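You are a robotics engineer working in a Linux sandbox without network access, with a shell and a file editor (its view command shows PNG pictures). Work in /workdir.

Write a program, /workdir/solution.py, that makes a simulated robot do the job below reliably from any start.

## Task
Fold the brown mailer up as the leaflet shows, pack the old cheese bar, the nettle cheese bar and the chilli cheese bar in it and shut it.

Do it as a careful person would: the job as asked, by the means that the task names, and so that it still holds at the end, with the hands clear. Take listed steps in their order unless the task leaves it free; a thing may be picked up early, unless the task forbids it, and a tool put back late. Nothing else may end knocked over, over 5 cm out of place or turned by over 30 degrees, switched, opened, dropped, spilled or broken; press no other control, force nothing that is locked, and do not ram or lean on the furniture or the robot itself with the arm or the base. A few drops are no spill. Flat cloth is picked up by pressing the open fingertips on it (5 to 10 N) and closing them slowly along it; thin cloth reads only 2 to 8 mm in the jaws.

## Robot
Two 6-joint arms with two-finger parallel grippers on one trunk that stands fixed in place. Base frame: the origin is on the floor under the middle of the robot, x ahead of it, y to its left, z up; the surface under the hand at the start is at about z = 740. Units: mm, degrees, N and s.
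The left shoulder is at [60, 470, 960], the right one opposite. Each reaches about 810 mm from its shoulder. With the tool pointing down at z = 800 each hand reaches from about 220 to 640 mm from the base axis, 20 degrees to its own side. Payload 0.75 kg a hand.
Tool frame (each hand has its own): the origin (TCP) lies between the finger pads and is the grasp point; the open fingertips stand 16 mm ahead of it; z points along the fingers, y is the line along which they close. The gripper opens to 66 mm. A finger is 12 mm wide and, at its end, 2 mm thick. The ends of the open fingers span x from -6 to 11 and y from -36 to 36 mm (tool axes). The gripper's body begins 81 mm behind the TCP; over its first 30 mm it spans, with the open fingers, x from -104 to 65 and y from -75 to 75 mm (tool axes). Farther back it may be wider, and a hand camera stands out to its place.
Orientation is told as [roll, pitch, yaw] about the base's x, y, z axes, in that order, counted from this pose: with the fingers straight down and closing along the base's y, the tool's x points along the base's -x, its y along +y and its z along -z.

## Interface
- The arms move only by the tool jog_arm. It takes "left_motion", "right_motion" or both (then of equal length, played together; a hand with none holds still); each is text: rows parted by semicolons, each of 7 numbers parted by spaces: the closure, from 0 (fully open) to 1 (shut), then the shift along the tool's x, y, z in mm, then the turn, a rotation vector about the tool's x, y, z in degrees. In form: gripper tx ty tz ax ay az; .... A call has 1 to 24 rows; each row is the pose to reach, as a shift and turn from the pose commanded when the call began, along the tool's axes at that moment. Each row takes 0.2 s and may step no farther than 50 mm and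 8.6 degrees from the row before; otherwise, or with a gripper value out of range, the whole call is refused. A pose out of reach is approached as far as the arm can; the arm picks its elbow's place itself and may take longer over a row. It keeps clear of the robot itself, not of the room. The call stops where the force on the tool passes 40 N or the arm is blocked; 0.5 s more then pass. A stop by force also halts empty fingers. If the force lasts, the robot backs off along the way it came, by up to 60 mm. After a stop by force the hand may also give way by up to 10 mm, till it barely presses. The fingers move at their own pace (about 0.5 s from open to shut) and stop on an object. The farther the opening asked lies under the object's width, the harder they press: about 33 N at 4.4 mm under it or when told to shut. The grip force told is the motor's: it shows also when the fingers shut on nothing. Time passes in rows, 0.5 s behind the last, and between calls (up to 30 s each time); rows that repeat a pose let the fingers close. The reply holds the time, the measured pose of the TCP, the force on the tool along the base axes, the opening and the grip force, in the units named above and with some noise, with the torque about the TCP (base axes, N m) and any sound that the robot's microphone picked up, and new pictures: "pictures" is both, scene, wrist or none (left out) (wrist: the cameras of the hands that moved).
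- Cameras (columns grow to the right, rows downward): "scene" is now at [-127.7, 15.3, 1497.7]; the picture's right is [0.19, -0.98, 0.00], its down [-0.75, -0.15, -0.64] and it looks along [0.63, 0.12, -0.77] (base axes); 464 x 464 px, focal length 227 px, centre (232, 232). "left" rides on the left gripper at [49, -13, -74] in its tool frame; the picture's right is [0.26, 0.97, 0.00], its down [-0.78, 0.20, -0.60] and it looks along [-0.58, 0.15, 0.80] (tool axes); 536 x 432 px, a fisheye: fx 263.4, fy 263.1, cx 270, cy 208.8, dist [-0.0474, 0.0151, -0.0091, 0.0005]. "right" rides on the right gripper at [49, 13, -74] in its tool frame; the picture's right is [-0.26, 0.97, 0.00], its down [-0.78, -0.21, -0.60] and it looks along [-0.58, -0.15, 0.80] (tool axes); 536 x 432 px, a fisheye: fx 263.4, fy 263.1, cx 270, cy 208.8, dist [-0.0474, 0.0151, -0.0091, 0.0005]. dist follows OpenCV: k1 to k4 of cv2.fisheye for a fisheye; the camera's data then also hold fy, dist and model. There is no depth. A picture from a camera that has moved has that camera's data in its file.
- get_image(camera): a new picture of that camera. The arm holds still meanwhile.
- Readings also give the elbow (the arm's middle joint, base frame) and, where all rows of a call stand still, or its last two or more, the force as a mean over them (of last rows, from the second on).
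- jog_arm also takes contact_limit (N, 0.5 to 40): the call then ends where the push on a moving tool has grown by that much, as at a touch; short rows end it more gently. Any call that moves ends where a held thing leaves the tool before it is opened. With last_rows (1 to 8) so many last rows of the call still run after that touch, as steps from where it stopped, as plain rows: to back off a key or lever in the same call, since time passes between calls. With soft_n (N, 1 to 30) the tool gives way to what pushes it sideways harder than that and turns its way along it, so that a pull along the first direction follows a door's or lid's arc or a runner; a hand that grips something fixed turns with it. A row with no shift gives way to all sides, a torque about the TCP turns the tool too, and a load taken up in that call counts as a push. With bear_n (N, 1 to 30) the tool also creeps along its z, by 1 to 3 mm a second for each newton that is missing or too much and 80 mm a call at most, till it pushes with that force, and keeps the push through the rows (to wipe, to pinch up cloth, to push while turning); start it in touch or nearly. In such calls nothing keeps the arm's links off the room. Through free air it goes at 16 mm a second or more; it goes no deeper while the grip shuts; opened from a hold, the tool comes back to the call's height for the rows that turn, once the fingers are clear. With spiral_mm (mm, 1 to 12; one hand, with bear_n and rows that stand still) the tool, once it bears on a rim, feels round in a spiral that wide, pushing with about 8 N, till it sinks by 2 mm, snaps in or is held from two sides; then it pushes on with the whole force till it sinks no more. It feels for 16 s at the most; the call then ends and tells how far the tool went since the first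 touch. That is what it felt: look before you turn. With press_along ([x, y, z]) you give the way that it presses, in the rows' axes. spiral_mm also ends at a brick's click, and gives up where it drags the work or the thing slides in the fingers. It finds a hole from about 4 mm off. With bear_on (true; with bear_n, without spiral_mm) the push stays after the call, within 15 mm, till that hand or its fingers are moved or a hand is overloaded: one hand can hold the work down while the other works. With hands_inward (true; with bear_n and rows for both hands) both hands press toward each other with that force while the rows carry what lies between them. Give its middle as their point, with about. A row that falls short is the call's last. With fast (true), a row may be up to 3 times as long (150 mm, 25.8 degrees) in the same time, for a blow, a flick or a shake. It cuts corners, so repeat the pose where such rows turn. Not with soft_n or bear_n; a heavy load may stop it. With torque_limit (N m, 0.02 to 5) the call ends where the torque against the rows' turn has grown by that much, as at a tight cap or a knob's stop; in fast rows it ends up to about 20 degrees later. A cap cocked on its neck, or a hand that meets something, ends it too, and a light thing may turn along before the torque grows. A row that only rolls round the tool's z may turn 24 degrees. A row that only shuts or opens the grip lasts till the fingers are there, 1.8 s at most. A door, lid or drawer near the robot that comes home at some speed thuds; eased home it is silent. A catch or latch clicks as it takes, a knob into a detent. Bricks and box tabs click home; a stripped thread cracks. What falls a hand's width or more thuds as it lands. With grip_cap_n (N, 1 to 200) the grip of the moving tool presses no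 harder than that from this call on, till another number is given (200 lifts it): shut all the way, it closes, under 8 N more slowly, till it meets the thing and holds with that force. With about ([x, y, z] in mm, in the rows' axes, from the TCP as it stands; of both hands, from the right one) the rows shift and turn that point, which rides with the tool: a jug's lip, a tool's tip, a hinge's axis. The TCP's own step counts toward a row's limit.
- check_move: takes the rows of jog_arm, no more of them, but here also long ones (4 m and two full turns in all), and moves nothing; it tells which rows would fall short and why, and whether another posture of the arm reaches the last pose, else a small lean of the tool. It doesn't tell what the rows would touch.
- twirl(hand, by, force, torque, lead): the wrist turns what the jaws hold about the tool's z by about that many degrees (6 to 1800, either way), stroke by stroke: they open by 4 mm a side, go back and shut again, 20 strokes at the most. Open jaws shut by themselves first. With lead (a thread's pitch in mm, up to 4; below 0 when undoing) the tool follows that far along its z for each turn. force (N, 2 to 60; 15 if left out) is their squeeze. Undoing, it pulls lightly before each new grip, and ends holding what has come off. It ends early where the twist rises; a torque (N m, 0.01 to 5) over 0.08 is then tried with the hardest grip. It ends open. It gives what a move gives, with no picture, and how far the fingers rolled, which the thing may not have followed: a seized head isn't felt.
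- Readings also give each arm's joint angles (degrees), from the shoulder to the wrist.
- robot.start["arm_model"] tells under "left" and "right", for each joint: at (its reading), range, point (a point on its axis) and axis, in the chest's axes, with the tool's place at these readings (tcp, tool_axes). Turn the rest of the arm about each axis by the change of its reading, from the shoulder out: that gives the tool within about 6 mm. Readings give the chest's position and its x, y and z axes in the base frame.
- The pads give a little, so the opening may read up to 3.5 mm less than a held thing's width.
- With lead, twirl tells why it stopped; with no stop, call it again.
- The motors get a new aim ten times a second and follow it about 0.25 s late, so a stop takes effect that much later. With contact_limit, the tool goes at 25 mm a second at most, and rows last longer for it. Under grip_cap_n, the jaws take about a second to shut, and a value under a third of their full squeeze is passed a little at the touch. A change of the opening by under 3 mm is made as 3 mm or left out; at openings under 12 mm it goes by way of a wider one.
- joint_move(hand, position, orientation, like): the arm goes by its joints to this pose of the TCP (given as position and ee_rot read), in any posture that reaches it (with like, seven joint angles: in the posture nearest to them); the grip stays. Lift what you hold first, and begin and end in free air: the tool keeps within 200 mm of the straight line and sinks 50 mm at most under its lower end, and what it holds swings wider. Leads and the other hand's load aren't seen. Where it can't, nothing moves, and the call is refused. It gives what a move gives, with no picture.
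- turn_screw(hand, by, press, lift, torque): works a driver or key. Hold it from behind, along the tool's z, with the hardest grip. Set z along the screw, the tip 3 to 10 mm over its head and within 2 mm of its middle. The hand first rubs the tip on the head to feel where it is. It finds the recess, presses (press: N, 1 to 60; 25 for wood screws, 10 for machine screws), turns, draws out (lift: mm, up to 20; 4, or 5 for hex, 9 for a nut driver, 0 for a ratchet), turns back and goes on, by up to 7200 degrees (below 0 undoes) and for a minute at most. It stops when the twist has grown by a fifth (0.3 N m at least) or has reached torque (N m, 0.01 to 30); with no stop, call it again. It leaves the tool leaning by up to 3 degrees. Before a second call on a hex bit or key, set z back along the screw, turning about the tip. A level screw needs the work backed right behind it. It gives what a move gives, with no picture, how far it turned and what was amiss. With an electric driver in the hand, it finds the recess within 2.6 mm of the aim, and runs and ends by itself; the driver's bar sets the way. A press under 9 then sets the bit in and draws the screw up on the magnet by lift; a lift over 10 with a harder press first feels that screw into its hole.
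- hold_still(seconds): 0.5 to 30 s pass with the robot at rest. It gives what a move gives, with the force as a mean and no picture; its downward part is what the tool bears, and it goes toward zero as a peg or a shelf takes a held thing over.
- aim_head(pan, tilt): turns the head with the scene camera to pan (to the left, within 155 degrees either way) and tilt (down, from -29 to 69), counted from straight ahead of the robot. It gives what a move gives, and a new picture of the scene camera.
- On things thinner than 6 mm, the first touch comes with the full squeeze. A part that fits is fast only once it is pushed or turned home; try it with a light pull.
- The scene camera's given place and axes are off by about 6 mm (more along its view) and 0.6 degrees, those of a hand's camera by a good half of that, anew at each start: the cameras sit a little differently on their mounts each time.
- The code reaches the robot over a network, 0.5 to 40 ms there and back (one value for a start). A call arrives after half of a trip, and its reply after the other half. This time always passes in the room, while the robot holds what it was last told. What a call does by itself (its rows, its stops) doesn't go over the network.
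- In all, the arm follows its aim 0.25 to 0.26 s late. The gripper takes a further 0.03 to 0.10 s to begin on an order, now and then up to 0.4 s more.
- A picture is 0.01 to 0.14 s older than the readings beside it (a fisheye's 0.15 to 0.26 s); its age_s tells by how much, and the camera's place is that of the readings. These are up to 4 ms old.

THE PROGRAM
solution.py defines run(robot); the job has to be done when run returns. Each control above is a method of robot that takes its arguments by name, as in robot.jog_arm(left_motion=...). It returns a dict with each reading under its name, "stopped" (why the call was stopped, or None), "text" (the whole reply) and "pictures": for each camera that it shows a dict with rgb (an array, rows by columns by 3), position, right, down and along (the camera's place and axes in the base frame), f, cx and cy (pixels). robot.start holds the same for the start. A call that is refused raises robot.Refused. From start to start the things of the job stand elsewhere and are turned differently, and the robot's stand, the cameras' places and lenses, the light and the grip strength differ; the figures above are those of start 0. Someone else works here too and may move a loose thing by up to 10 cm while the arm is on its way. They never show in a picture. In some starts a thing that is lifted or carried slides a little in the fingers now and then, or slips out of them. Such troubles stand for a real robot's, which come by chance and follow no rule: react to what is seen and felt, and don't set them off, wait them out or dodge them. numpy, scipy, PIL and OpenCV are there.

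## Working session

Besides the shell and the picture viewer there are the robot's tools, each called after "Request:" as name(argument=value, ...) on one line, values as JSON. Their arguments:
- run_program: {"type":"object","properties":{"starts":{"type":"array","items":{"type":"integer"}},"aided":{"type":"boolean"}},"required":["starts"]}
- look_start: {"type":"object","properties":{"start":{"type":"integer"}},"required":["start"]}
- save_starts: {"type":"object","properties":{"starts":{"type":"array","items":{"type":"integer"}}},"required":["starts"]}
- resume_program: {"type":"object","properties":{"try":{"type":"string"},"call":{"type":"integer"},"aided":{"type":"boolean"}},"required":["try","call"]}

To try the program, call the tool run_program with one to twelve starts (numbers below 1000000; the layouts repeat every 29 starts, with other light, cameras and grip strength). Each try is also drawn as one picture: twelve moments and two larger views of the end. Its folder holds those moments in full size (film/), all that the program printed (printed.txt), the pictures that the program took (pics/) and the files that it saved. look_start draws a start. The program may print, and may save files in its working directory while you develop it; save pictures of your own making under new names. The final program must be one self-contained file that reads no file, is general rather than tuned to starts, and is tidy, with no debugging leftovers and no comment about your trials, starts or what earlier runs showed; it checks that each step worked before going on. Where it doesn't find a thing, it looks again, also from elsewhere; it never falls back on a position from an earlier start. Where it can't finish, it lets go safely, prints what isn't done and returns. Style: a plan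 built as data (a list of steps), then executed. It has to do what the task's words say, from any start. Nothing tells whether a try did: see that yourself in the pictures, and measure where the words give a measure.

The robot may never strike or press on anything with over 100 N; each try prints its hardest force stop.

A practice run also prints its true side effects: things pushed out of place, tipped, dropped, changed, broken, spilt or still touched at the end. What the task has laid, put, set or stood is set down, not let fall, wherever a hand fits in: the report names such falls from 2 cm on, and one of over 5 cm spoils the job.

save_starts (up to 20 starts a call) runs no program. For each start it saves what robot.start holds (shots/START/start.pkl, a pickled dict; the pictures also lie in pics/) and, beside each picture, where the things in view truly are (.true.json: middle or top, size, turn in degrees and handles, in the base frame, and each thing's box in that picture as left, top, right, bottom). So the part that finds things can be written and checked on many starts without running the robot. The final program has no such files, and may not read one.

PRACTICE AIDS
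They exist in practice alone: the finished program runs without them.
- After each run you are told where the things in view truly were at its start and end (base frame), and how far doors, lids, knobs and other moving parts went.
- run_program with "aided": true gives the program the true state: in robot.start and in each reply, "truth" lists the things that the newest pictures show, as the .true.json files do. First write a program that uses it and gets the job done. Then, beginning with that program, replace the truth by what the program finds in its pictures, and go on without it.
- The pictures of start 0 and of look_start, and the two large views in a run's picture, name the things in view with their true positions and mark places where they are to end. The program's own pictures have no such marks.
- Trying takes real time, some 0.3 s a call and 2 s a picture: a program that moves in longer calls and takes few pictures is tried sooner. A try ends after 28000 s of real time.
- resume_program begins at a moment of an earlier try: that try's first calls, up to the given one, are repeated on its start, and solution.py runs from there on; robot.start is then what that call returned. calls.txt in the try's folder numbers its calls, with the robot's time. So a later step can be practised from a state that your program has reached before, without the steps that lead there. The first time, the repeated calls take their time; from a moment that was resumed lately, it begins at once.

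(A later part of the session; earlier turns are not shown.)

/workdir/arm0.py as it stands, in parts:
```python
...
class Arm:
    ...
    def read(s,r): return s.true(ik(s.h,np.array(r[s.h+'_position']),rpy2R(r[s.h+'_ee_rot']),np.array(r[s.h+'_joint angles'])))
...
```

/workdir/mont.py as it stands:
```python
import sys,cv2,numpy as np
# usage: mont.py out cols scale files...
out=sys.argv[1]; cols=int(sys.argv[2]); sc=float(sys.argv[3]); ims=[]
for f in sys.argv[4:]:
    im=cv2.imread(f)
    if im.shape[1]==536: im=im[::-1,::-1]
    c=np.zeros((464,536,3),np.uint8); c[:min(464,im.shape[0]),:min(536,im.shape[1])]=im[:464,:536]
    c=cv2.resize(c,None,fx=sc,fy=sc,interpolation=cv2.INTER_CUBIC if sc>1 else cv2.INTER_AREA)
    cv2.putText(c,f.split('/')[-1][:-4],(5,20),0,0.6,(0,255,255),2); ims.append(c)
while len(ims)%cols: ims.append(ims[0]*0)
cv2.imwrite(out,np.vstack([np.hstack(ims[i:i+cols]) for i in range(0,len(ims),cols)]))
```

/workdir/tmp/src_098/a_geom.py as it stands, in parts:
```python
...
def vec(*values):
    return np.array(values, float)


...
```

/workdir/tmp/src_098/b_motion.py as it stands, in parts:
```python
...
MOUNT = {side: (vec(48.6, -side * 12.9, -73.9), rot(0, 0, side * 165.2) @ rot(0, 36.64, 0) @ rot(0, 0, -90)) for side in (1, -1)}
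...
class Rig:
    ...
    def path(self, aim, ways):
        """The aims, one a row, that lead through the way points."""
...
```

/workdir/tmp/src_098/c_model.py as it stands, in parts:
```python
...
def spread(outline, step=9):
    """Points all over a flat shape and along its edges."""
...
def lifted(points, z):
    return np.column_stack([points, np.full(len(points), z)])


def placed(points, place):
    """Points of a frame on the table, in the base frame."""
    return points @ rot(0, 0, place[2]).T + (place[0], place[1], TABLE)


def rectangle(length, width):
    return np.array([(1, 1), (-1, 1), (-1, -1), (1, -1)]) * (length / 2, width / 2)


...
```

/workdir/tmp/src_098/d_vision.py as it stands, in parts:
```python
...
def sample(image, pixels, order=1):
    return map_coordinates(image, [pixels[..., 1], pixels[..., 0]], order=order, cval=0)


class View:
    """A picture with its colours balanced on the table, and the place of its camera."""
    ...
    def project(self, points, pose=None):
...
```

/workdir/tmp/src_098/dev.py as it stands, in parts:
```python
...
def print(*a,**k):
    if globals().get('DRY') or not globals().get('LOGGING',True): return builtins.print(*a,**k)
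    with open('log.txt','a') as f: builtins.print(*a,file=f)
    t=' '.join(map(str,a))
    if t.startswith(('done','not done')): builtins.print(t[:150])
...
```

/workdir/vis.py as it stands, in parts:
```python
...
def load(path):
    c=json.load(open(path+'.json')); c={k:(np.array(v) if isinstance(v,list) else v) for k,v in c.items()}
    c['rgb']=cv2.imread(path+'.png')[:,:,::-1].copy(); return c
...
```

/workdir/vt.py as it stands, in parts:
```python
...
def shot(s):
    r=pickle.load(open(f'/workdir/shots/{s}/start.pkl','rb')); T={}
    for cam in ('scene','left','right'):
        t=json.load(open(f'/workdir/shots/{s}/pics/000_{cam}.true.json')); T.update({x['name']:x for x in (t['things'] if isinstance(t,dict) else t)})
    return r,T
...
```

View /workdir/tmp/m.png

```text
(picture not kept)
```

```bash
cd /workdir; cat src/d_vision.py
```

```text
# ---------------------------------------------------------------- pictures

CARD_TINT = 0.15        # how much redder than blue the card is, beside the table's grey


def camera_pose(picture):
    return vec(*picture['position']), Rotation.from_matrix(np.column_stack([picture[k] for k in ('right', 'down', 'along')])).as_matrix()


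def sample(image, pixels, order=1):
    return map_coordinates(image, [pixels[..., 1], pixels[..., 0]], order=order, cval=0)


class View:
    """A picture with its colours balanced on the table, and the place of its camera."""

    def __init__(self, picture, pose=None, mount=None):
        self.position, self.axes = pose or camera_pose(picture)
        self.focal, self.centre = vec(picture['f'], picture.get('fy', picture['f'])), vec(picture['cx'], picture['cy'])
        self.warp = np.array([*picture['dist'][::-1], 1]) if 'dist' in picture else None
        rgb = cv2.GaussianBlur(picture['rgb'].astype(np.float32), (0, 0), 0.7)
        pixels = np.dstack(np.meshgrid(np.arange(rgb.shape[1]), np.arange(rgb.shape[0])))
        clear = np.zeros(rgb.shape[:2], np.uint8)
        clear[3:-3, 3:-3] = 1
        if mount is not None:
            clear[np.linalg.norm(pixels - self.centre, axis=2) > 258] = 0
            for shape in FINGER_SHAPES:
                cv2.fillPoly(clear, [self.project(shape, mount).round().astype(np.int32)], 0)
            clear = cv2.erode(clear, np.ones((9, 9)))
        else:
            clear[self.on_level(pixels, BASE_TOP)[..., 0] < BASE_EDGE + 8] = 0
        ground = self.on_level(pixels[::4, ::4], TABLE)
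        colours = rgb[::4, ::4][(np.abs(ground[..., :2] - (480, 0)) < (220, 520)).all(2) & (clear[::4, ::4] > 0)]
        if len(colours) < 200:
            raise Trouble('a camera does not see the table')
        colours = colours[colours.sum(1) > 0.5 * np.percentile(colours.sum(1), 95)]
        warmth = (colours[:, 0] - colours[:, 2]) / colours.sum(1)
        self.rgb = rgb / np.median(colours[np.abs(warmth - np.percentile(warmth, 8)) < 0.03], 0)
        red, green, blue = np.moveaxis(self.rgb, 2, 0)
        self.light, self.warm = self.rgb.mean(2), red - blue
        self.tint = self.warm / (3 * self.light + 0.01)
        hue = (green - blue) / np.maximum(self.warm, 0.01)
        self.clear = (clear > 0).astype(np.float32)
        self.card = ((self.tint > CARD_TINT / 2) & (self.tint < 2.2 * CARD_TINT) & (np.abs(hue - 0.57) < 0.28) & (self.light > 0.25)) * self.clear
        self.vote = np.where(self.card > 0, 1, -1.0 * (self.light > 0.5) * (self.tint < CARD_TINT / 2) * self.clear).astype(np.float32)

    def project(self, points, pose=None):
        position, axes = pose or (self.position, self.axes)
        local = (points - position) @ axes
        if self.warp is None:
            return self.centre + self.focal * local[..., :2] / np.maximum(local[..., 2:], 1)
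        off = np.hypot(local[..., :1], local[..., 1:2]) + 1e-9
        angle = np.minimum(np.arctan2(off, local[..., 2:]), 1.6)
        return self.centre + self.focal * local[..., :2] * angle * np.polyval(self.warp, angle ** 2) / off

    def rays(self, pixels, axes=None):
        flat = (pixels - self.centre) / self.focal
        off = np.linalg.norm(flat, axis=-1, keepdims=True) + 1e-9
        angle = np.arctan(off) if self.warp is None else off
        for _ in range(0 if self.warp is None else 6):
            angle = np.minimum(off / np.polyval(self.warp, angle ** 2), 1.6)
        return np.concatenate([np.sin(angle) * flat / off, np.cos(angle)], -1) @ (self.axes if axes is None else axes).T

    def from_above(self, image, place, length, width, step, z=0):
        """A part of an image as it would look from straight above, with rows along the x of a frame on the table."""
        x, y = np.meshgrid(np.arange(-length / 2, length / 2, step), np.arange(-width / 2, width / 2, step), indexing='ij')
        points = placed(np.dstack([x, y, np.full(x.shape, z)]), place)
        return points, cv2.remap(image, self.project(points).astype(np.float32), None, cv2.INTER_LINEAR)

    def on_level(self, pixels, z):
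        """Where the rays of some pixels meet a level plane."""
        rays = self.rays(pixels)
        return self.position + rays * (z - self.position[2]) / np.minimum(rays[..., 2:], -1e-3)


def finger_shapes():
    """Outlines, in tool axes, that together cover the open fingers."""
    corners = np.array([(10, 0, 16), (-1, 0, 16), (19, 25, -34), (19, 3, -34), (-18, 25, -34), (-18, 3, -34), (33, 28, -48), (33, 4, -48),
                        (-27, 28, -56), (-27, 5, -56), (22, 28, -72), (22, 4, -72), (-24, 4, -75), (-24, 28, -75)]) + (0, OPEN / 2, 0)
    return [np.concatenate([np.linspace(p, q, 6) for p, q in ((a, b), (b, tip), (tip, a))]) * (1, side, 1)
            for side in (1, -1) for a, b in itertools.combinations(corners, 2) for tip in corners[:2]]


FINGER_SHAPES = finger_shapes()


def find_mount(view, light, mount):
    """Where a camera really sits on its hand, from the outline of the open fingertips."""
    points, along = [], []
    for side in (1, -1):
        outer, inner = vec(9.67, side * 33.17, 16.06), vec(-0.74, side * 33.17, 16.06)
        for start, way, low, high, count, sign in ((outer, vec(0.18, side * 0.5, -1), 2.5, 22, 10, 1), (inner, vec(1, 0, 0), 2.6, 7.8, 5, 1),
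                                                   (inner, vec(-0.34, side * 0.09, -1), 4, 35, 10, -1)):
            points += [start + way * step for step in np.linspace(low, high, count)]
            along += [way * side * sign] * count
    points, along = np.array(points), np.array(along)

    def pose(change):
        return mount[0] + change[:3], mount[1] @ rot(*change[3:])

    change = np.zeros(6)
    for width in (14, 6, 3, 2):
        pixels = view.project(points, pose(change))
        normals = (view.project(points + along / 10, pose(change)) - pixels)[:, ::-1] * (1, -1)
        normals /= np.linalg.norm(normals, axis=1, keepdims=True)
        line = pixels[:, None] + normals[:, None] * np.arange(-width, width + 0.1, 0.25)[:, None]
        profile = sample(light, line)
        profile *= np.sign(np.mean(profile[:, -1] - profile[:, 0]))
        step = np.gradient(profile, axis=1).argmax(1)
        found = line[np.arange(len(line)), step]
        good = (profile[:, -1] - profile[:, 0] > 0.2) & (step > 0) & (step < line.shape[1] - 1)
        change = least_squares(lambda c: np.append(((view.project(points, pose(c)) - found) * normals).sum(1)[good],
                                                   0.4 * c / (3, 3, 3, 0.3, 0.3, 0.3)), change, loss='soft_l1', f_scale=0.3).x
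    return pose(change)


# ---------------------------------------------------------------- finding the mailer

def rim(outline, step, margin=0.0):
    """Points along an outline and the outward normal at each."""
    sense = np.sign(cv2.contourArea(outline.astype(np.float32), oriented=True))
    points, normals = [], []
    for a, b in zip(outline, np.roll(outline, -1, 0)):
        count = max(1, round(np.linalg.norm(b - a) / step))
        points += [a + (b - a) * (k + margin) / count for k in range(count)]
        normals += [sense * unit(b - a)[::-1] * (1, -1)] * count
    return np.array(points), np.array(normals)


def blank_map():
    """Which panel each square millimetre of the flat blank belongs to."""
    labels = np.full((600, 600), -1, np.int16)
    for index, panel in enumerate(PANELS.values()):
        cv2.fillPoly(labels, [((panel.outline[:, ::-1] + 300) * 8).round().astype(np.int32)], index, shift=3)
    return labels


NAMES = list(PANELS)
BLANK_MAP = blank_map()
RIMS = [rim(panel.outline, 3.5, 0.5) for panel in PANELS.values()]
EDGE_PANEL = np.concatenate([np.full(len(points), index) for index, (points, _) in enumerate(RIMS)])
EDGE_POINT = lifted(np.concatenate([points for points, _ in RIMS]), CARD / 2)
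EDGE_NORMAL = lifted(np.concatenate([normals for _, normals in RIMS]), 0)
SHAPES = [lifted(rim(panel.outline, 35)[0], CARD / 2) for panel in PANELS.values()]


class Fit:
    """The mailer's place and creases, and small changes of the cameras' poses, made to agree with some views."""

    def __init__(self, views, place, angles, place_doubt, angle_doubts, camera_doubt):
        self.views = views
        self.prior = np.concatenate([place, [angles.get(name, 0) for name in NAMES], np.zeros(6 * len(views))])
        self.doubt = np.concatenate([np.multiply(place_doubt, (1, 1, 0.4)), [angle_doubts.get(name, 0) for name in NAMES],
                                     np.tile(np.repeat(camera_doubt, 3), len(views))])
        self.values, self.free = self.prior.copy(), np.flatnonzero(self.doubt)
        self.limits = [(-np.inf, np.inf)] * len(self.prior)
        self.limits[3:3 + len(NAMES)] = [(-25 if 'ear' in name[0] else -5, 91 if name == 'lid' else 170) for name in NAMES]
        self.match, self.seen, self.information = 0, 0, None

    @property
    def place(self):
        return self.values[:3].copy()

    @property
    def angles(self):
        return dict(zip(NAMES, self.values[3:]))

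    def poses(self, values):
        """The turns and shifts of the panels and the poses of the cameras, all in the mailer's frame."""
        panels = folded(dict(zip(NAMES, values[3:])))
        frame, origin = rot(0, 0, values[2]), vec(*values[:2], TABLE)
        cameras = [(frame.T @ (view.position + change[:3] - origin), frame.T @ rot(*change[3:]) @ view.axes)
                   for view, change in zip(self.views, values[3 + len(NAMES):].reshape(-1, 6))]
        return np.array([panels[name][0] for name in NAMES]), np.array([panels[name][1] for name in NAMES]), cameras

    def overlap(self, values):
        """How much card, less how much of other things, the views show where the mailer is taken to be."""
        turns, shifts, cameras = self.poses(values)
        shapes = [shape @ turn.T + shift for shape, turn, shift in zip(SHAPES, turns, shifts)]
        total, ends = 0, np.cumsum([len(shape) for shape in shapes])[:-1]
        for view, camera in zip(self.views, cameras):
            mask = np.zeros(view.vote.shape, np.uint8)
            for pixels in np.split((view.project(np.concatenate(shapes), camera) * 8).astype(np.int32), ends):
                cv2.fillPoly(mask, [pixels], 1, shift=3)
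            total += cv2.mean(view.vote, mask)[0] * cv2.countNonZero(mask)
        return total

    def search(self, scales=(0.6, 0.3, 0.15, 0.07), least=1.0):
        """Climb to the best overlap, in what is doubted by more than the least."""
        def score(values):
            return self.overlap(values) - 10 * np.sum(((values - self.prior)[self.free] / self.doubt[self.free]) ** 2)

        best = score(self.values)
        for scale in scales:
            for _ in range(10):
                before = best
                for index, sign in itertools.product(np.flatnonzero(self.doubt > least), (1, -1)):
                    trial = self.values.copy()
                    trial[index] += sign * scale * self.doubt[index]
                    rating = score(trial) if self.limits[index][0] <= trial[index] <= self.limits[index][1] else -np.inf
                    if rating > best:
                        best, self.values = rating, trial
                if best == before:
                    break
        return best

    @staticmethod
    def depth(turns, shifts, origin, rays):
        """How far each ray goes till it meets the mailer."""
        starts = np.einsum('pi,pij->pj', origin - shifts, turns)[:, None]
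        ways = rays @ turns
        length = (CARD / 2 - starts[..., 2]) / (ways[..., 2] + 1e-9)
        cells = np.clip(starts[..., :2] + length[..., None] * ways[..., :2] + 300.5, 0, 599).astype(int)
        hit = (BLANK_MAP[cells[..., 0], cells[..., 1]] == np.arange(len(NAMES))[:, None]) & (length > 0)
        return np.where(hit, length, np.inf).min(0)

    def edges(self, view, turns, shifts, camera, chosen=slice(None)):
        """The edge points in sight: their panels, places in the blank, pixels, outward normals, and the depth behind them."""
        panel, point, normal = EDGE_PANEL[chosen], EDGE_POINT[chosen], EDGE_NORMAL[chosen]
        centre = np.einsum('nij,nj->ni', turns[panel], point) + shifts[panel]
        face, out = turns[panel][:, :, 2], np.einsum('nij,nj->ni', turns[panel], normal)
        sight = centre - camera[0]
        across = np.cross(sight, np.cross(face, out))
        across *= np.sign((across * out).sum(1, keepdims=True)) / np.linalg.norm(across, axis=1, keepdims=True)
        rise = np.sign((across * face).sum(1, keepdims=True)) * CARD / 2
        pixels = view.project(centre + rise * face, camera)
        along = view.project(centre + rise * face + np.cross(face, out) / 10, camera) - pixels
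        normals = along[:, ::-1] * (1, -1) / (np.linalg.norm(along, axis=1, keepdims=True) + 1e-9)
        normals *= np.sign(((view.project(centre + rise * face + across / 10, camera) - pixels) * normals).sum(1, keepdims=True))
        behind = np.min([self.depth(turns, shifts, camera[0], view.rays(pixels + step * normals, camera[1])) for step in (1.5, 4)], 0)
        behind -= np.linalg.norm(sight, axis=1)
        keep = (behind > 6) & (sample(view.clear, pixels, 0) > 0)
        return panel[keep], (point + rise * (0, 0, 1))[keep], pixels[keep], normals[keep], behind[keep]

    def refine(self, widths=(8, 4, 2.5, 2)):
        """Bring the mailer's outline onto the edges between card and other things."""
        for width in widths:
            turns, shifts, cameras = self.poses(self.values)
            matches, self.seen = [], 0
            for view, camera in zip(self.views, cameras):
                panel, point, pixels, normals, behind = self.edges(view, turns, shifts, camera)
                line = pixels[:, None] + normals[:, None] * np.arange(-width, width + 0.1, 0.25)[:, None]
                slope = -4 * np.gradient(sample(view.warm, line), axis=1) * sample(view.clear, line, 0)
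                step = slope.argmax(1)
                found = line[np.arange(len(line)), step]
                outer = np.isinf(behind) & (sample(view.light, pixels + 4 * normals) > 0.45) & (sample(view.light, pixels - 4 * normals) > 0.25)
                good = outer & (slope.max(1) > 0.035) & (step > 0) & (step < line.shape[1] - 1)
                good &= (sample(view.card, found - 3 * normals, 0) > 0) & (sample(view.tint, found + 3 * normals) < CARD_TINT / 2)
                matches.append((panel[good], point[good], found[good], normals[good]))
                self.seen += outer.sum()

            def misses(free):
                values = self.values.copy()
                values[self.free] = free
                turns, shifts, cameras = self.poses(values)
                apart = [((view.project(np.einsum('nij,nj->ni', turns[panel], point) + shifts[panel], camera) - found) * normals).sum(1)
                         for view, camera, (panel, point, found, normals) in zip(self.views, cameras, matches)]
                soft = max(0.6, width / 4)
                apart = np.concatenate(apart)
                return np.append(np.sign(apart) * soft * np.sqrt(np.log1p((apart / soft) ** 2)) / 1.5,
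                                 (free - self.prior[self.free]) / self.doubt[self.free])

            result = least_squares(misses, self.values[self.free], x_scale=self.doubt[self.free], max_nfev=12)
            self.values[self.free], self.information = result.x, result.jac.T @ result.jac
            self.match = np.sum(np.abs(result.fun[:-len(self.free)]) < 0.55) / max(self.seen, 1)
        return self

    def scan(self, name, low, high):
        """Turn a flap through a range of angles, and leave it where its edges show best."""
        index, ratings = NAMES.index(name), []
        angles = np.arange(low, high, 1.5)
        for angle in angles:
            self.values[3 + index] = angle
            turns, shifts, cameras = self.poses(self.values)
            rating = 0
            for view, camera in zip(self.views, cameras):
                pixels, normals = self.edges(view, turns, shifts, camera, EDGE_PANEL == index)[2:4]
                line = pixels[:, None] + normals[:, None] * np.arange(-2, 2.1)[:, None]
                shade = np.abs(np.diff(np.log(sample(view.light, line) + 0.1))) + 2 * np.abs(np.diff(sample(view.tint, line)))
                inside = sample(view.card, pixels - 4 * normals, 0)
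                rating += np.sum(np.minimum(shade @ (0.5, 1, 1, 0.5) / 0.2, 1) * inside - 0.4)
            ratings.append(rating)
        self.values[3 + index] = angles[np.argmax(ratings)]
        return angles, ratings


def find_mailer(view, angles):
    """Search the whole table for the mailer, bent as it is taken to be."""
    pixels = np.argwhere(view.card > 0)[:, ::-1]
    ground = view.on_level(pixels, TABLE)
    mask = np.zeros(view.card.shape, np.uint8)
    mask[tuple(pixels[(np.abs(ground[:, :2] - (400, 0)) < (300, 500)).all(1)].T[::-1])] = 1
    count, _, stats, middles = cv2.connectedComponentsWithStats(cv2.morphologyEx(mask, cv2.MORPH_CLOSE, np.ones((5, 5))))
    if count < 2:
        raise Trouble('the mailer is not in sight')
    body = Scene(vec(0, 0, 0), angles).mailer_points().mean(0)
    middle = view.on_level(middles[1 + stats[1:, cv2.CC_STAT_AREA].argmax()], body[2])
    fits = [Fit([view], vec(*(middle - rot(0, 0, yaw) @ body)[:2], yaw), angles, 50, {}, (0, 0)) for yaw in range(-180, 180, 30)]
    return max(fits, key=lambda fit: fit.search((0.4, 0.2, 0.1, 0.04))).place


# ---------------------------------------------------------------- finding the other things

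BAR_COLOURS = {'old': ((0.3, 0.3, 0.28), (1.5, 1.2, 0.55)),       # sleeve and cheese, against the table's grey
               'nettle': ((0.55, 0.88, 0.45), (1.4, 1.4, 1.05)),
               'chilli': ((1.25, 0.42, 0.36), (1.5, 1.3, 0.8))}
CONTRASTS = np.array([(0.25, 0.25, 0.25), (1.5, -1.5, 0), (0, 1.2, -1.2)], np.float32).T


def bar_pattern(name, step, label):
    """How a bar looks from above, with its label shifted to one side, or hidden."""
    x, y = np.meshgrid(np.arange(-54, 54.1), np.arange(-33, 33.1), indexing='ij')
    image = np.full((*x.shape, 3), 0.9, np.float32)
    image[(np.abs(x) <= BAR[0] / 2) & (np.abs(y) <= BAR[1] / 2)] = BAR_COLOURS[name][1]
    image[(np.abs(x) <= 32) & (np.abs(y) <= BAR[1] / 2)] = BAR_COLOURS[name][0]
    if label is not None:
        image[(np.abs(x) <= 25) & (np.abs(y - label) <= 15)] = 1.25
    return cv2.GaussianBlur(image, (0, 0), step)[::step, ::step] @ CONTRASTS


def match_bar(view, name, middle, size, step, yaws, z):
    """The best match for a bar in a square around a point: how good it is, and the bar's place."""
    patterns, best = [bar_pattern(name, step, label) for label in (-4, 4, None)], (0, None)
    image = np.where(view.clear[..., None] > 0, view.rgb, 0.9).astype(np.float32) @ CONTRASTS
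    for yaw in yaws:
        points, patch = view.from_above(image, (*middle[:2], yaw), size + 108, size + 66, step, z)
        ripple = np.random.default_rng(0).normal(0, 0.05, patch.shape).astype(np.float32)     # keeps plain areas from matching
        match = np.max([cv2.matchTemplate(patch + ripple, pattern, cv2.TM_CCOEFF_NORMED) for pattern in patterns], 0)
        row, column = np.unravel_index(match.argmax(), match.shape)
        best = max(best, (match[row, column], vec(*points[row + 54 // step, column + 33 // step, :2], yaw)), key=lambda rated: rated[0])
    return best


def find_bar(view, name, middle, size, base=0):
    """Look for a bar coarsely and then finely.  It lies as high as the base over the table."""
    z = base + BAR[2] - 2
    place = match_bar(view, name, middle, size, 3, range(0, 180, 15), z)[1]
    if place is None:
        return 0, None
    return match_bar(view, name, place, 16, 2, place[2] + np.arange(-10, 10.1, 2), z)


def find_leaflet(view):
    """Points on an upright wall over the leaflet's foot."""
    points, light = view.from_above(view.light, (760, 0, 0), 420, 1100, 3)
    white = (light > min(1.2, (1 + np.percentile(light, 96)) / 2)) & (view.from_above(view.card, (760, 0, 0), 420, 1100, 3)[1] < 0.3)
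    _, labels, stats, _ = cv2.connectedComponentsWithStats(cv2.dilate(white.astype(np.uint8), np.ones((3, 3))))
    if len(stats) < 2 or stats[1:, cv2.CC_STAT_AREA].max() < 1500:
        return np.zeros((0, 3))
    hull = cv2.convexHull(points[labels == 1 + stats[1:, cv2.CC_STAT_AREA].argmax()][:, :2].astype(np.float32))[:, 0]
    front = rim(hull, 10)
    foot = front[0][(front[1][:, 0] < -0.8) & (front[0][:, 0] < hull[:, 0].min() + 90)]
    return np.concatenate([lifted(foot + (z / 8, 0), TABLE + z) for z in range(0, 281, 14)])
```

Request:
save_starts(starts=[64,201,202,203,204,205,206,207,208,209,210,211,212,213,214,215,216,217,218,219])

```text
shots/64: start.pkl, pics/000_scene.true.json, pics/000_right.true.json, pics/000_left.true.json
shots/201: start.pkl, pics/000_scene.true.json, pics/000_right.true.json, pics/000_left.true.json
shots/202: start.pkl, pics/000_scene.true.json, pics/000_right.true.json, pics/000_left.true.json
shots/203: start.pkl, pics/000_scene.true.json, pics/000_right.true.json, pics/000_left.true.json
shots/204: start.pkl, pics/000_scene.true.json, pics/000_right.true.json, pics/000_left.true.json
shots/205: start.pkl, pics/000_scene.true.json, pics/000_right.true.json, pics/000_left.true.json
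shots/206: start.pkl, pics/000_scene.true.json, pics/000_right.true.json, pics/000_left.true.json
shots/207: start.pkl, pics/000_scene.true.json, pics/000_right.true.json, pics/000_left.true.json
shots/208: start.pkl, pics/000_scene.true.json, pics/000_right.true.json, pics/000_left.true.json
shots/209: start.pkl, pics/000_scene.true.json, pics/000_right.true.json, pics/000_left.true.json
shots/210: start.pkl, pics/000_scene.true.json, pics/000_right.true.json, pics/000_left.true.json
shots/211: start.pkl, pics/000_scene.true.json, pics/000_right.true.json, pics/000_left.true.json
shots/212: start.pkl, pics/000_scene.true.json, pics/000_right.true.json, pics/000_left.true.json
shots/213: start.pkl, pics/000_scene.true.json, pics/000_right.true.json, pics/000_left.true.json
shots/214: start.pkl, pics/000_scene.true.json, pics/000_right.true.json, pics/000_left.true.json
shots/215: start.pkl, pics/000_scene.true.json, pics/000_right.true.json, pics/000_left.true.json
shots/216: start.pkl, pics/000_scene.true.json, pics/000_right.true.json, pics/000_left.true.json
shots/217: start.pkl, pics/000_scene.true.json, pics/000_right.true.json, pics/000_left.true.json
shots/218: start.pkl, pics/000_scene.true.json, pics/000_right.true.json, pics/000_left.true.json
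shots/219: start.pkl, pics/000_scene.true.json, pics/000_right.true.json, pics/000_left.true.json
```

```bash
cd /workdir
cat vt.py | head -40
```

```text
"""vision test helpers"""
import pickle, json, time, sys
exec(''.join(open('/workdir/src/'+f).read() for f in ('a_geom.py','b_motion.py','c_model.py','d_vision.py')))
import os
for _f in ('d_world.py',):
    if os.path.exists('/workdir/src/'+_f): exec(open('/workdir/src/'+_f).read())
LOGGING=False; exec(open('/workdir/src/dev.py').read())
np.set_printoptions(precision=2,suppress=True,linewidth=200)
def overlay(fit,scale=1):
    out=[]; turns,shifts,cams=fit.poses(fit.values)
    for v,c in zip(fit.views,cams):
        im=np.clip(v.rgb[:,:,::-1]*150,0,255).astype(np.uint8); im[v.clear==0]//=2; im=cv2.resize(im,None,fx=scale,fy=scale,interpolation=cv2.INTER_CUBIC)
        p,pt,px,n,b=fit.edges(v,turns,shifts,c)
        for u,bb in zip(px,b): cv2.circle(im,tuple((((u+.5)*scale-.5)*8).astype(int)),5,(0,0,255) if np.isinf(bb) else (255,0,0),-1,cv2.LINE_AA,3)
        if v.warp is not None: im=im[::-1,::-1]
        c_=np.zeros((int(464*scale),int(536*scale),3),np.uint8); c_[:im.shape[0],:im.shape[1]]=im; out.append(c_)
    return out
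def sheet(ims,cols,path='/workdir/tmp/a.png',scale=1):
    ims=list(ims)
    while len(ims)%cols: ims.append(ims[0]*0)
    im=np.vstack([np.hstack(ims[i:i+cols]) for i in range(0,len(ims),cols)]); cv2.imwrite(path,cv2.resize(im,None,fx=scale,fy=scale,interpolation=cv2.INTER_AREA))
def shot(s):
    r=pickle.load(open(f'/workdir/shots/{s}/start.pkl','rb')); T={}
    for cam in ('scene','left','right'):
        t=json.load(open(f'/workdir/shots/{s}/pics/000_{cam}.true.json')); T.update({x['name']:x for x in (t['things'] if isinstance(t,dict) else t)})
    return r,T
def kept(run,tag=''):
    import glob
    return [pickle.load(open(f,'rb')) for f in sorted(glob.glob(f'/workdir/runs/{run}*/keep*{tag}*.pkl'))]
def hands_of(k=None):
    r=shot(0)[0]; H=[Hand(n,r) for n in ('left','right')]
    if k:
        for h in H: h.errors,h.mount=k['cal'][h.name]
    return H

def views_of(k): return [hand_view(h,p) for h,p in zip(hands_of(k)*2,k['data'][0])]
def scene_of(k): return Scene(k['place'],dict(k['angles']),dict(k['before']))
```

Request:
save_starts(starts=[220,221,222,223,224,225,226,227,228,229,230,231,232,233,234,235,236,237,238,239])

```text
shots/220: start.pkl, pics/000_scene.true.json, pics/000_right.true.json, pics/000_left.true.json
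shots/221: start.pkl, pics/000_scene.true.json, pics/000_right.true.json, pics/000_left.true.json
shots/222: start.pkl, pics/000_scene.true.json, pics/000_right.true.json, pics/000_left.true.json
shots/223: start.pkl, pics/000_scene.true.json, pics/000_right.true.json, pics/000_left.true.json
shots/224: start.pkl, pics/000_scene.true.json, pics/000_right.true.json, pics/000_left.true.json
shots/225: start.pkl, pics/000_scene.true.json, pics/000_right.true.json, pics/000_left.true.json
shots/226: start.pkl, pics/000_scene.true.json, pics/000_right.true.json, pics/000_left.true.json
shots/227: start.pkl, pics/000_scene.true.json, pics/000_right.true.json, pics/000_left.true.json
shots/228: start.pkl, pics/000_scene.true.json, pics/000_right.true.json, pics/000_left.true.json
shots/229: start.pkl, pics/000_scene.true.json, pics/000_right.true.json, pics/000_left.true.json
shots/230: start.pkl, pics/000_scene.true.json, pics/000_right.true.json, pics/000_left.true.json
shots/231: start.pkl, pics/000_scene.true.json, pics/000_right.true.json, pics/000_left.true.json
shots/232: start.pkl, pics/000_scene.true.json, pics/000_right.true.json, pics/000_left.true.json
shots/233: start.pkl, pics/000_scene.true.json, pics/000_right.true.json, pics/000_left.true.json
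shots/234: start.pkl, pics/000_scene.true.json, pics/000_right.true.json, pics/000_left.true.json
shots/235: start.pkl, pics/000_scene.true.json, pics/000_right.true.json, pics/000_left.true.json
shots/236: start.pkl, pics/000_scene.true.json, pics/000_right.true.json, pics/000_left.true.json
shots/237: start.pkl, pics/000_scene.true.json, pics/000_right.true.json, pics/000_left.true.json
shots/238: start.pkl, pics/000_scene.true.json, pics/000_right.true.json, pics/000_left.true.json
shots/239: start.pkl, pics/000_scene.true.json, pics/000_right.true.json, pics/000_left.true.json
```

Request:
save_starts(starts=[240,241,242,243,244,245,246,247,248,249,250,251,252,253,254,255,256,257,258,259])

```text
shots/240: start.pkl, pics/000_scene.true.json, pics/000_right.true.json, pics/000_left.true.json
shots/241: start.pkl, pics/000_scene.true.json, pics/000_right.true.json, pics/000_left.true.json
shots/242: start.pkl, pics/000_scene.true.json, pics/000_right.true.json, pics/000_left.true.json
shots/243: start.pkl, pics/000_scene.true.json, pics/000_right.true.json, pics/000_left.true.json
shots/244: start.pkl, pics/000_scene.true.json, pics/000_right.true.json, pics/000_left.true.json
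shots/245: start.pkl, pics/000_scene.true.json, pics/000_right.true.json, pics/000_left.true.json
shots/246: start.pkl, pics/000_scene.true.json, pics/000_right.true.json, pics/000_left.true.json
shots/247: start.pkl, pics/000_scene.true.json, pics/000_right.true.json, pics/000_left.true.json
shots/248: start.pkl, pics/000_scene.true.json, pics/000_right.true.json, pics/000_left.true.json
shots/249: start.pkl, pics/000_scene.true.json, pics/000_right.true.json, pics/000_left.true.json
shots/250: start.pkl, pics/000_scene.true.json, pics/000_right.true.json, pics/000_left.true.json
shots/251: start.pkl, pics/000_scene.true.json, pics/000_right.true.json, pics/000_left.true.json
shots/252: start.pkl, pics/000_scene.true.json, pics/000_right.true.json, pics/000_left.true.json
shots/253: start.pkl, pics/000_scene.true.json, pics/000_right.true.json, pics/000_left.true.json
shots/254: start.pkl, pics/000_scene.true.json, pics/000_right.true.json, pics/000_left.true.json
shots/255: start.pkl, pics/000_scene.true.json, pics/000_right.true.json, pics/000_left.true.json
shots/256: start.pkl, pics/000_scene.true.json, pics/000_right.true.json, pics/000_left.true.json
shots/257: start.pkl, pics/000_scene.true.json, pics/000_right.true.json, pics/000_left.true.json
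shots/258: start.pkl, pics/000_scene.true.json, pics/000_right.true.json, pics/000_left.true.json
shots/259: start.pkl, pics/000_scene.true.json, pics/000_right.true.json, pics/000_left.true.json
```

Request:
save_starts(starts=[260,261,262,263,264,265,266,267,268,269,270,271,272,273,274,275,276,277,278,279])

```text
shots/260: start.pkl, pics/000_scene.true.json, pics/000_right.true.json, pics/000_left.true.json
shots/261: start.pkl, pics/000_scene.true.json, pics/000_right.true.json, pics/000_left.true.json
shots/262: start.pkl, pics/000_scene.true.json, pics/000_right.true.json, pics/000_left.true.json
shots/263: start.pkl, pics/000_scene.true.json, pics/000_right.true.json, pics/000_left.true.json
shots/264: start.pkl, pics/000_scene.true.json, pics/000_right.true.json, pics/000_left.true.json
shots/265: start.pkl, pics/000_scene.true.json, pics/000_right.true.json, pics/000_left.true.json
shots/266: start.pkl, pics/000_scene.true.json, pics/000_right.true.json, pics/000_left.true.json
shots/267: start.pkl, pics/000_scene.true.json, pics/000_right.true.json, pics/000_left.true.json
shots/268: start.pkl, pics/000_scene.true.json, pics/000_right.true.json, pics/000_left.true.json
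shots/269: start.pkl, pics/000_scene.true.json, pics/000_right.true.json, pics/000_left.true.json
shots/270: start.pkl, pics/000_scene.true.json, pics/000_right.true.json, pics/000_left.true.json
shots/271: start.pkl, pics/000_scene.true.json, pics/000_right.true.json, pics/000_left.true.json
shots/272: start.pkl, pics/000_scene.true.json, pics/000_right.true.json, pics/000_left.true.json
shots/273: start.pkl, pics/000_scene.true.json, pics/000_right.true.json, pics/000_left.true.json
shots/274: start.pkl, pics/000_scene.true.json, pics/000_right.true.json, pics/000_left.true.json
shots/275: start.pkl, pics/000_scene.true.json, pics/000_right.true.json, pics/000_left.true.json
shots/276: start.pkl, pics/000_scene.true.json, pics/000_right.true.json, pics/000_left.true.json
shots/277: start.pkl, pics/000_scene.true.json, pics/000_right.true.json, pics/000_left.true.json
shots/278: start.pkl, pics/000_scene.true.json, pics/000_right.true.json, pics/000_left.true.json
shots/279: start.pkl, pics/000_scene.true.json, pics/000_right.true.json, pics/000_left.true.json
```

Request:
save_starts(starts=[280,281,282,283,284,285,286,287,288,289,290,291,292,293,294,295,296,297,298,299])

```text
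shots/280: start.pkl, pics/000_scene.true.json, pics/000_right.true.json, pics/000_left.true.json
shots/281: start.pkl, pics/000_scene.true.json, pics/000_right.true.json, pics/000_left.true.json
shots/282: start.pkl, pics/000_scene.true.json, pics/000_right.true.json, pics/000_left.true.json
shots/283: start.pkl, pics/000_scene.true.json, pics/000_right.true.json, pics/000_left.true.json
shots/284: start.pkl, pics/000_scene.true.json, pics/000_right.true.json, pics/000_left.true.json
shots/285: start.pkl, pics/000_scene.true.json, pics/000_right.true.json, pics/000_left.true.json
shots/286: start.pkl, pics/000_scene.true.json, pics/000_right.true.json, pics/000_left.true.json
shots/287: start.pkl, pics/000_scene.true.json, pics/000_right.true.json, pics/000_left.true.json
shots/288: start.pkl, pics/000_scene.true.json, pics/000_right.true.json, pics/000_left.true.json
shots/289: start.pkl, pics/000_scene.true.json, pics/000_right.true.json, pics/000_left.true.json
shots/290: start.pkl, pics/000_scene.true.json, pics/000_right.true.json, pics/000_left.true.json
shots/291: start.pkl, pics/000_scene.true.json, pics/000_right.true.json, pics/000_left.true.json
shots/292: start.pkl, pics/000_scene.true.json, pics/000_right.true.json, pics/000_left.true.json
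shots/293: start.pkl, pics/000_scene.true.json, pics/000_right.true.json, pics/000_left.true.json
shots/294: start.pkl, pics/000_scene.true.json, pics/000_right.true.json, pics/000_left.true.json
shots/295: start.pkl, pics/000_scene.true.json, pics/000_right.true.json, pics/000_left.true.json
shots/296: start.pkl, pics/000_scene.true.json, pics/000_right.true.json, pics/000_left.true.json
shots/297: start.pkl, pics/000_scene.true.json, pics/000_right.true.json, pics/000_left.true.json
shots/298: start.pkl, pics/000_scene.true.json, pics/000_right.true.json, pics/000_left.true.json
shots/299: start.pkl, pics/000_scene.true.json, pics/000_right.true.json, pics/000_left.true.json
```

```bash
cd /workdir; cat > t_exp.py <<'EOF'
exec(open('vt.py').read())
import glob
rows=[]
for d in sorted(glob.glob('shots/*'),key=lambda d:int(d[6:])):
    s=int(d[6:]); r,T=shot(s); m=T['brown mailer']; place=vec(*m['centre'][:2],m['yaw']+90); row=[s]
    for cam in ('scene','left','right'):
        p=r['pictures'][cam]
        try: v=View(p,mount=None if cam=='scene' else MOUNT[1 if cam=='left' else -1])
        except Trouble: row+=[np.nan]*7; continue
        pts=placed(lifted(spread(rectangle(160,150))+(80,0),3),place); px=v.project(pts); ok=sample(v.clear,px,0)>0
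        raw=p['rgb'].astype(float); c=np.array([sample(raw[...,i],px) for i in range(3)]).T[ok]
        tab=np.median(raw/np.maximum(v.rgb,.01),(0,1))
        row+=[*tab,*(np.median(c,0) if len(c) else [np.nan]*3),np.mean(sample(v.card,px,0)[ok]) if len(c) else np.nan]
    rows.append(row)
R=np.array(rows); np.save('tmp/exp.npy',R); np.set_printoptions(precision=2,linewidth=200,suppress=True)
for i,cam in enumerate(('scene','left','right')):
    A=R[:,1+7*i:8+7*i]; o=np.argsort(-np.nan_to_num(A[:,1])); print(cam,'table G percentiles',np.nanpercentile(A[:,1],(0,5,25,50,75,95,100)))
    for j in list(o[:5])+list(np.argsort(np.nan_to_num(A[:,1],nan=999))[:2]): print('  ',int(R[j,0]),np.round(A[j,:6]).astype(int),'%.2f'%A[j,6])
EOF
python3 t_exp.py 2>&1 | tail -30
```

```text
scene table G percentiles [139.63 146.   160.04 171.84 187.57 204.13 254.81]
   64 [254 255 255 255 255 219] 0.00
   236 [225 243 241 254 253 194] 1.00
   231 [234 235 214 255 250 176] 0.12
   209 [201 210 204 253 225 167] 1.00
   226 [194 208 210 247 222 170] 1.00
   210 [133 140 137 170 148 108] 1.00
   19 [133 141 138 173 151 109] 1.00
left table G percentiles [117.82 139.84 153.67 164.17 180.46 198.22 252.17]
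   236 [233 252 251 255 255 206] 0.99
   227 [214 224 233 255 244 193] 1.00
   243 [216 218 210 255 232 174] 1.00
   268 [195 207 202 253 224 164] 1.00
   1 [193 203 205 249 221 171] 1.00
   222 [118 118 114 162 134  95] 1.00
   19 [117 128 128 166 149 110] 1.00
right table G percentiles [123.02 141.91 158.29 169.71 186.33 204.06 218.63]
   13 [205 219 217 238 210 157] 1.00
   271 [207 216 215 254 231 174] 1.00
   236 [202 213 213 246 224 173] 1.00
   26 [179 212 220 207 203 160] 1.00
   238 [204 209 204 251 213 157] 1.00
   19 [118 123 124 148 127  93] 0.99
   248 [125 132 135 155 134 102] 1.00
```

```bash
cd /workdir; cat > t_exp2.py <<'EOF'
exec(open('vt.py').read())
import glob
from PIL import Image
for run in ('098_start64','098_start62'):
    for cam in ('scene','left','right'):
        out=[]
        for f in sorted(glob.glob(f'runs/{run}/pics/*_{cam}.png'),key=lambda f:int(os.path.basename(f).split('_')[0]))[:9]:
            im=np.array(Image.open(f).convert('RGB')).astype(float); j=json.load(open(f[:-3]+'json')); p=dict(j,rgb=im)
            try:
                v=View(p,mount=None if cam=='scene' else MOUNT[1 if cam=='left' else -1]); tab=np.median(im/np.maximum(v.rgb,.01),(0,1))[1]
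            except Exception as e: tab=-1
            out.append('%d/%d'%(im.mean(),tab))
        print(run,cam,*out)
for s in (64,236,231,227,209,210,19):
    r,T=shot(s); print(s,[int(r['pictures'][c]['rgb'].mean()) for c in ('scene','left','right')])
EOF
python3 t_exp2.py; python3 mont.py tmp/m.png 3 1 shots/236/pics/000_scene.png shots/231/pics/000_scene.png shots/64/pics/000_scene.png shots/236/pics/000_left.png shots/227/pics/000_left.png shots/64/pics/000_left.png
```

```text
098_start64 scene 161/254 159/254 160/254 164/254 160/254 162/254 160/254 164/254 160/254
098_start64 left 93/150 98/150 81/139 105/158 100/153 78/134 110/165
098_start64 right 111/163 112/171 93/167 103/158 90/163
098_start62 scene 109/180 110/179 107/177 108/176 109/177 109/177 107/177 108/176 108/174
098_start62 left 116/177 133/200 125/179 120/172 133/183 124/168 117/153 122/176 118/178
098_start62 right 134/201 118/183 127/200 113/171 151/219 133/183 136/181 115/168 115/188
64 [161, 93, 111]
236 [129, 153, 128]
231 [134, 119, 127]
227 [109, 144, 124]
209 [118, 88, 109]
210 [77, 77, 101]
19 [82, 87, 83]
```

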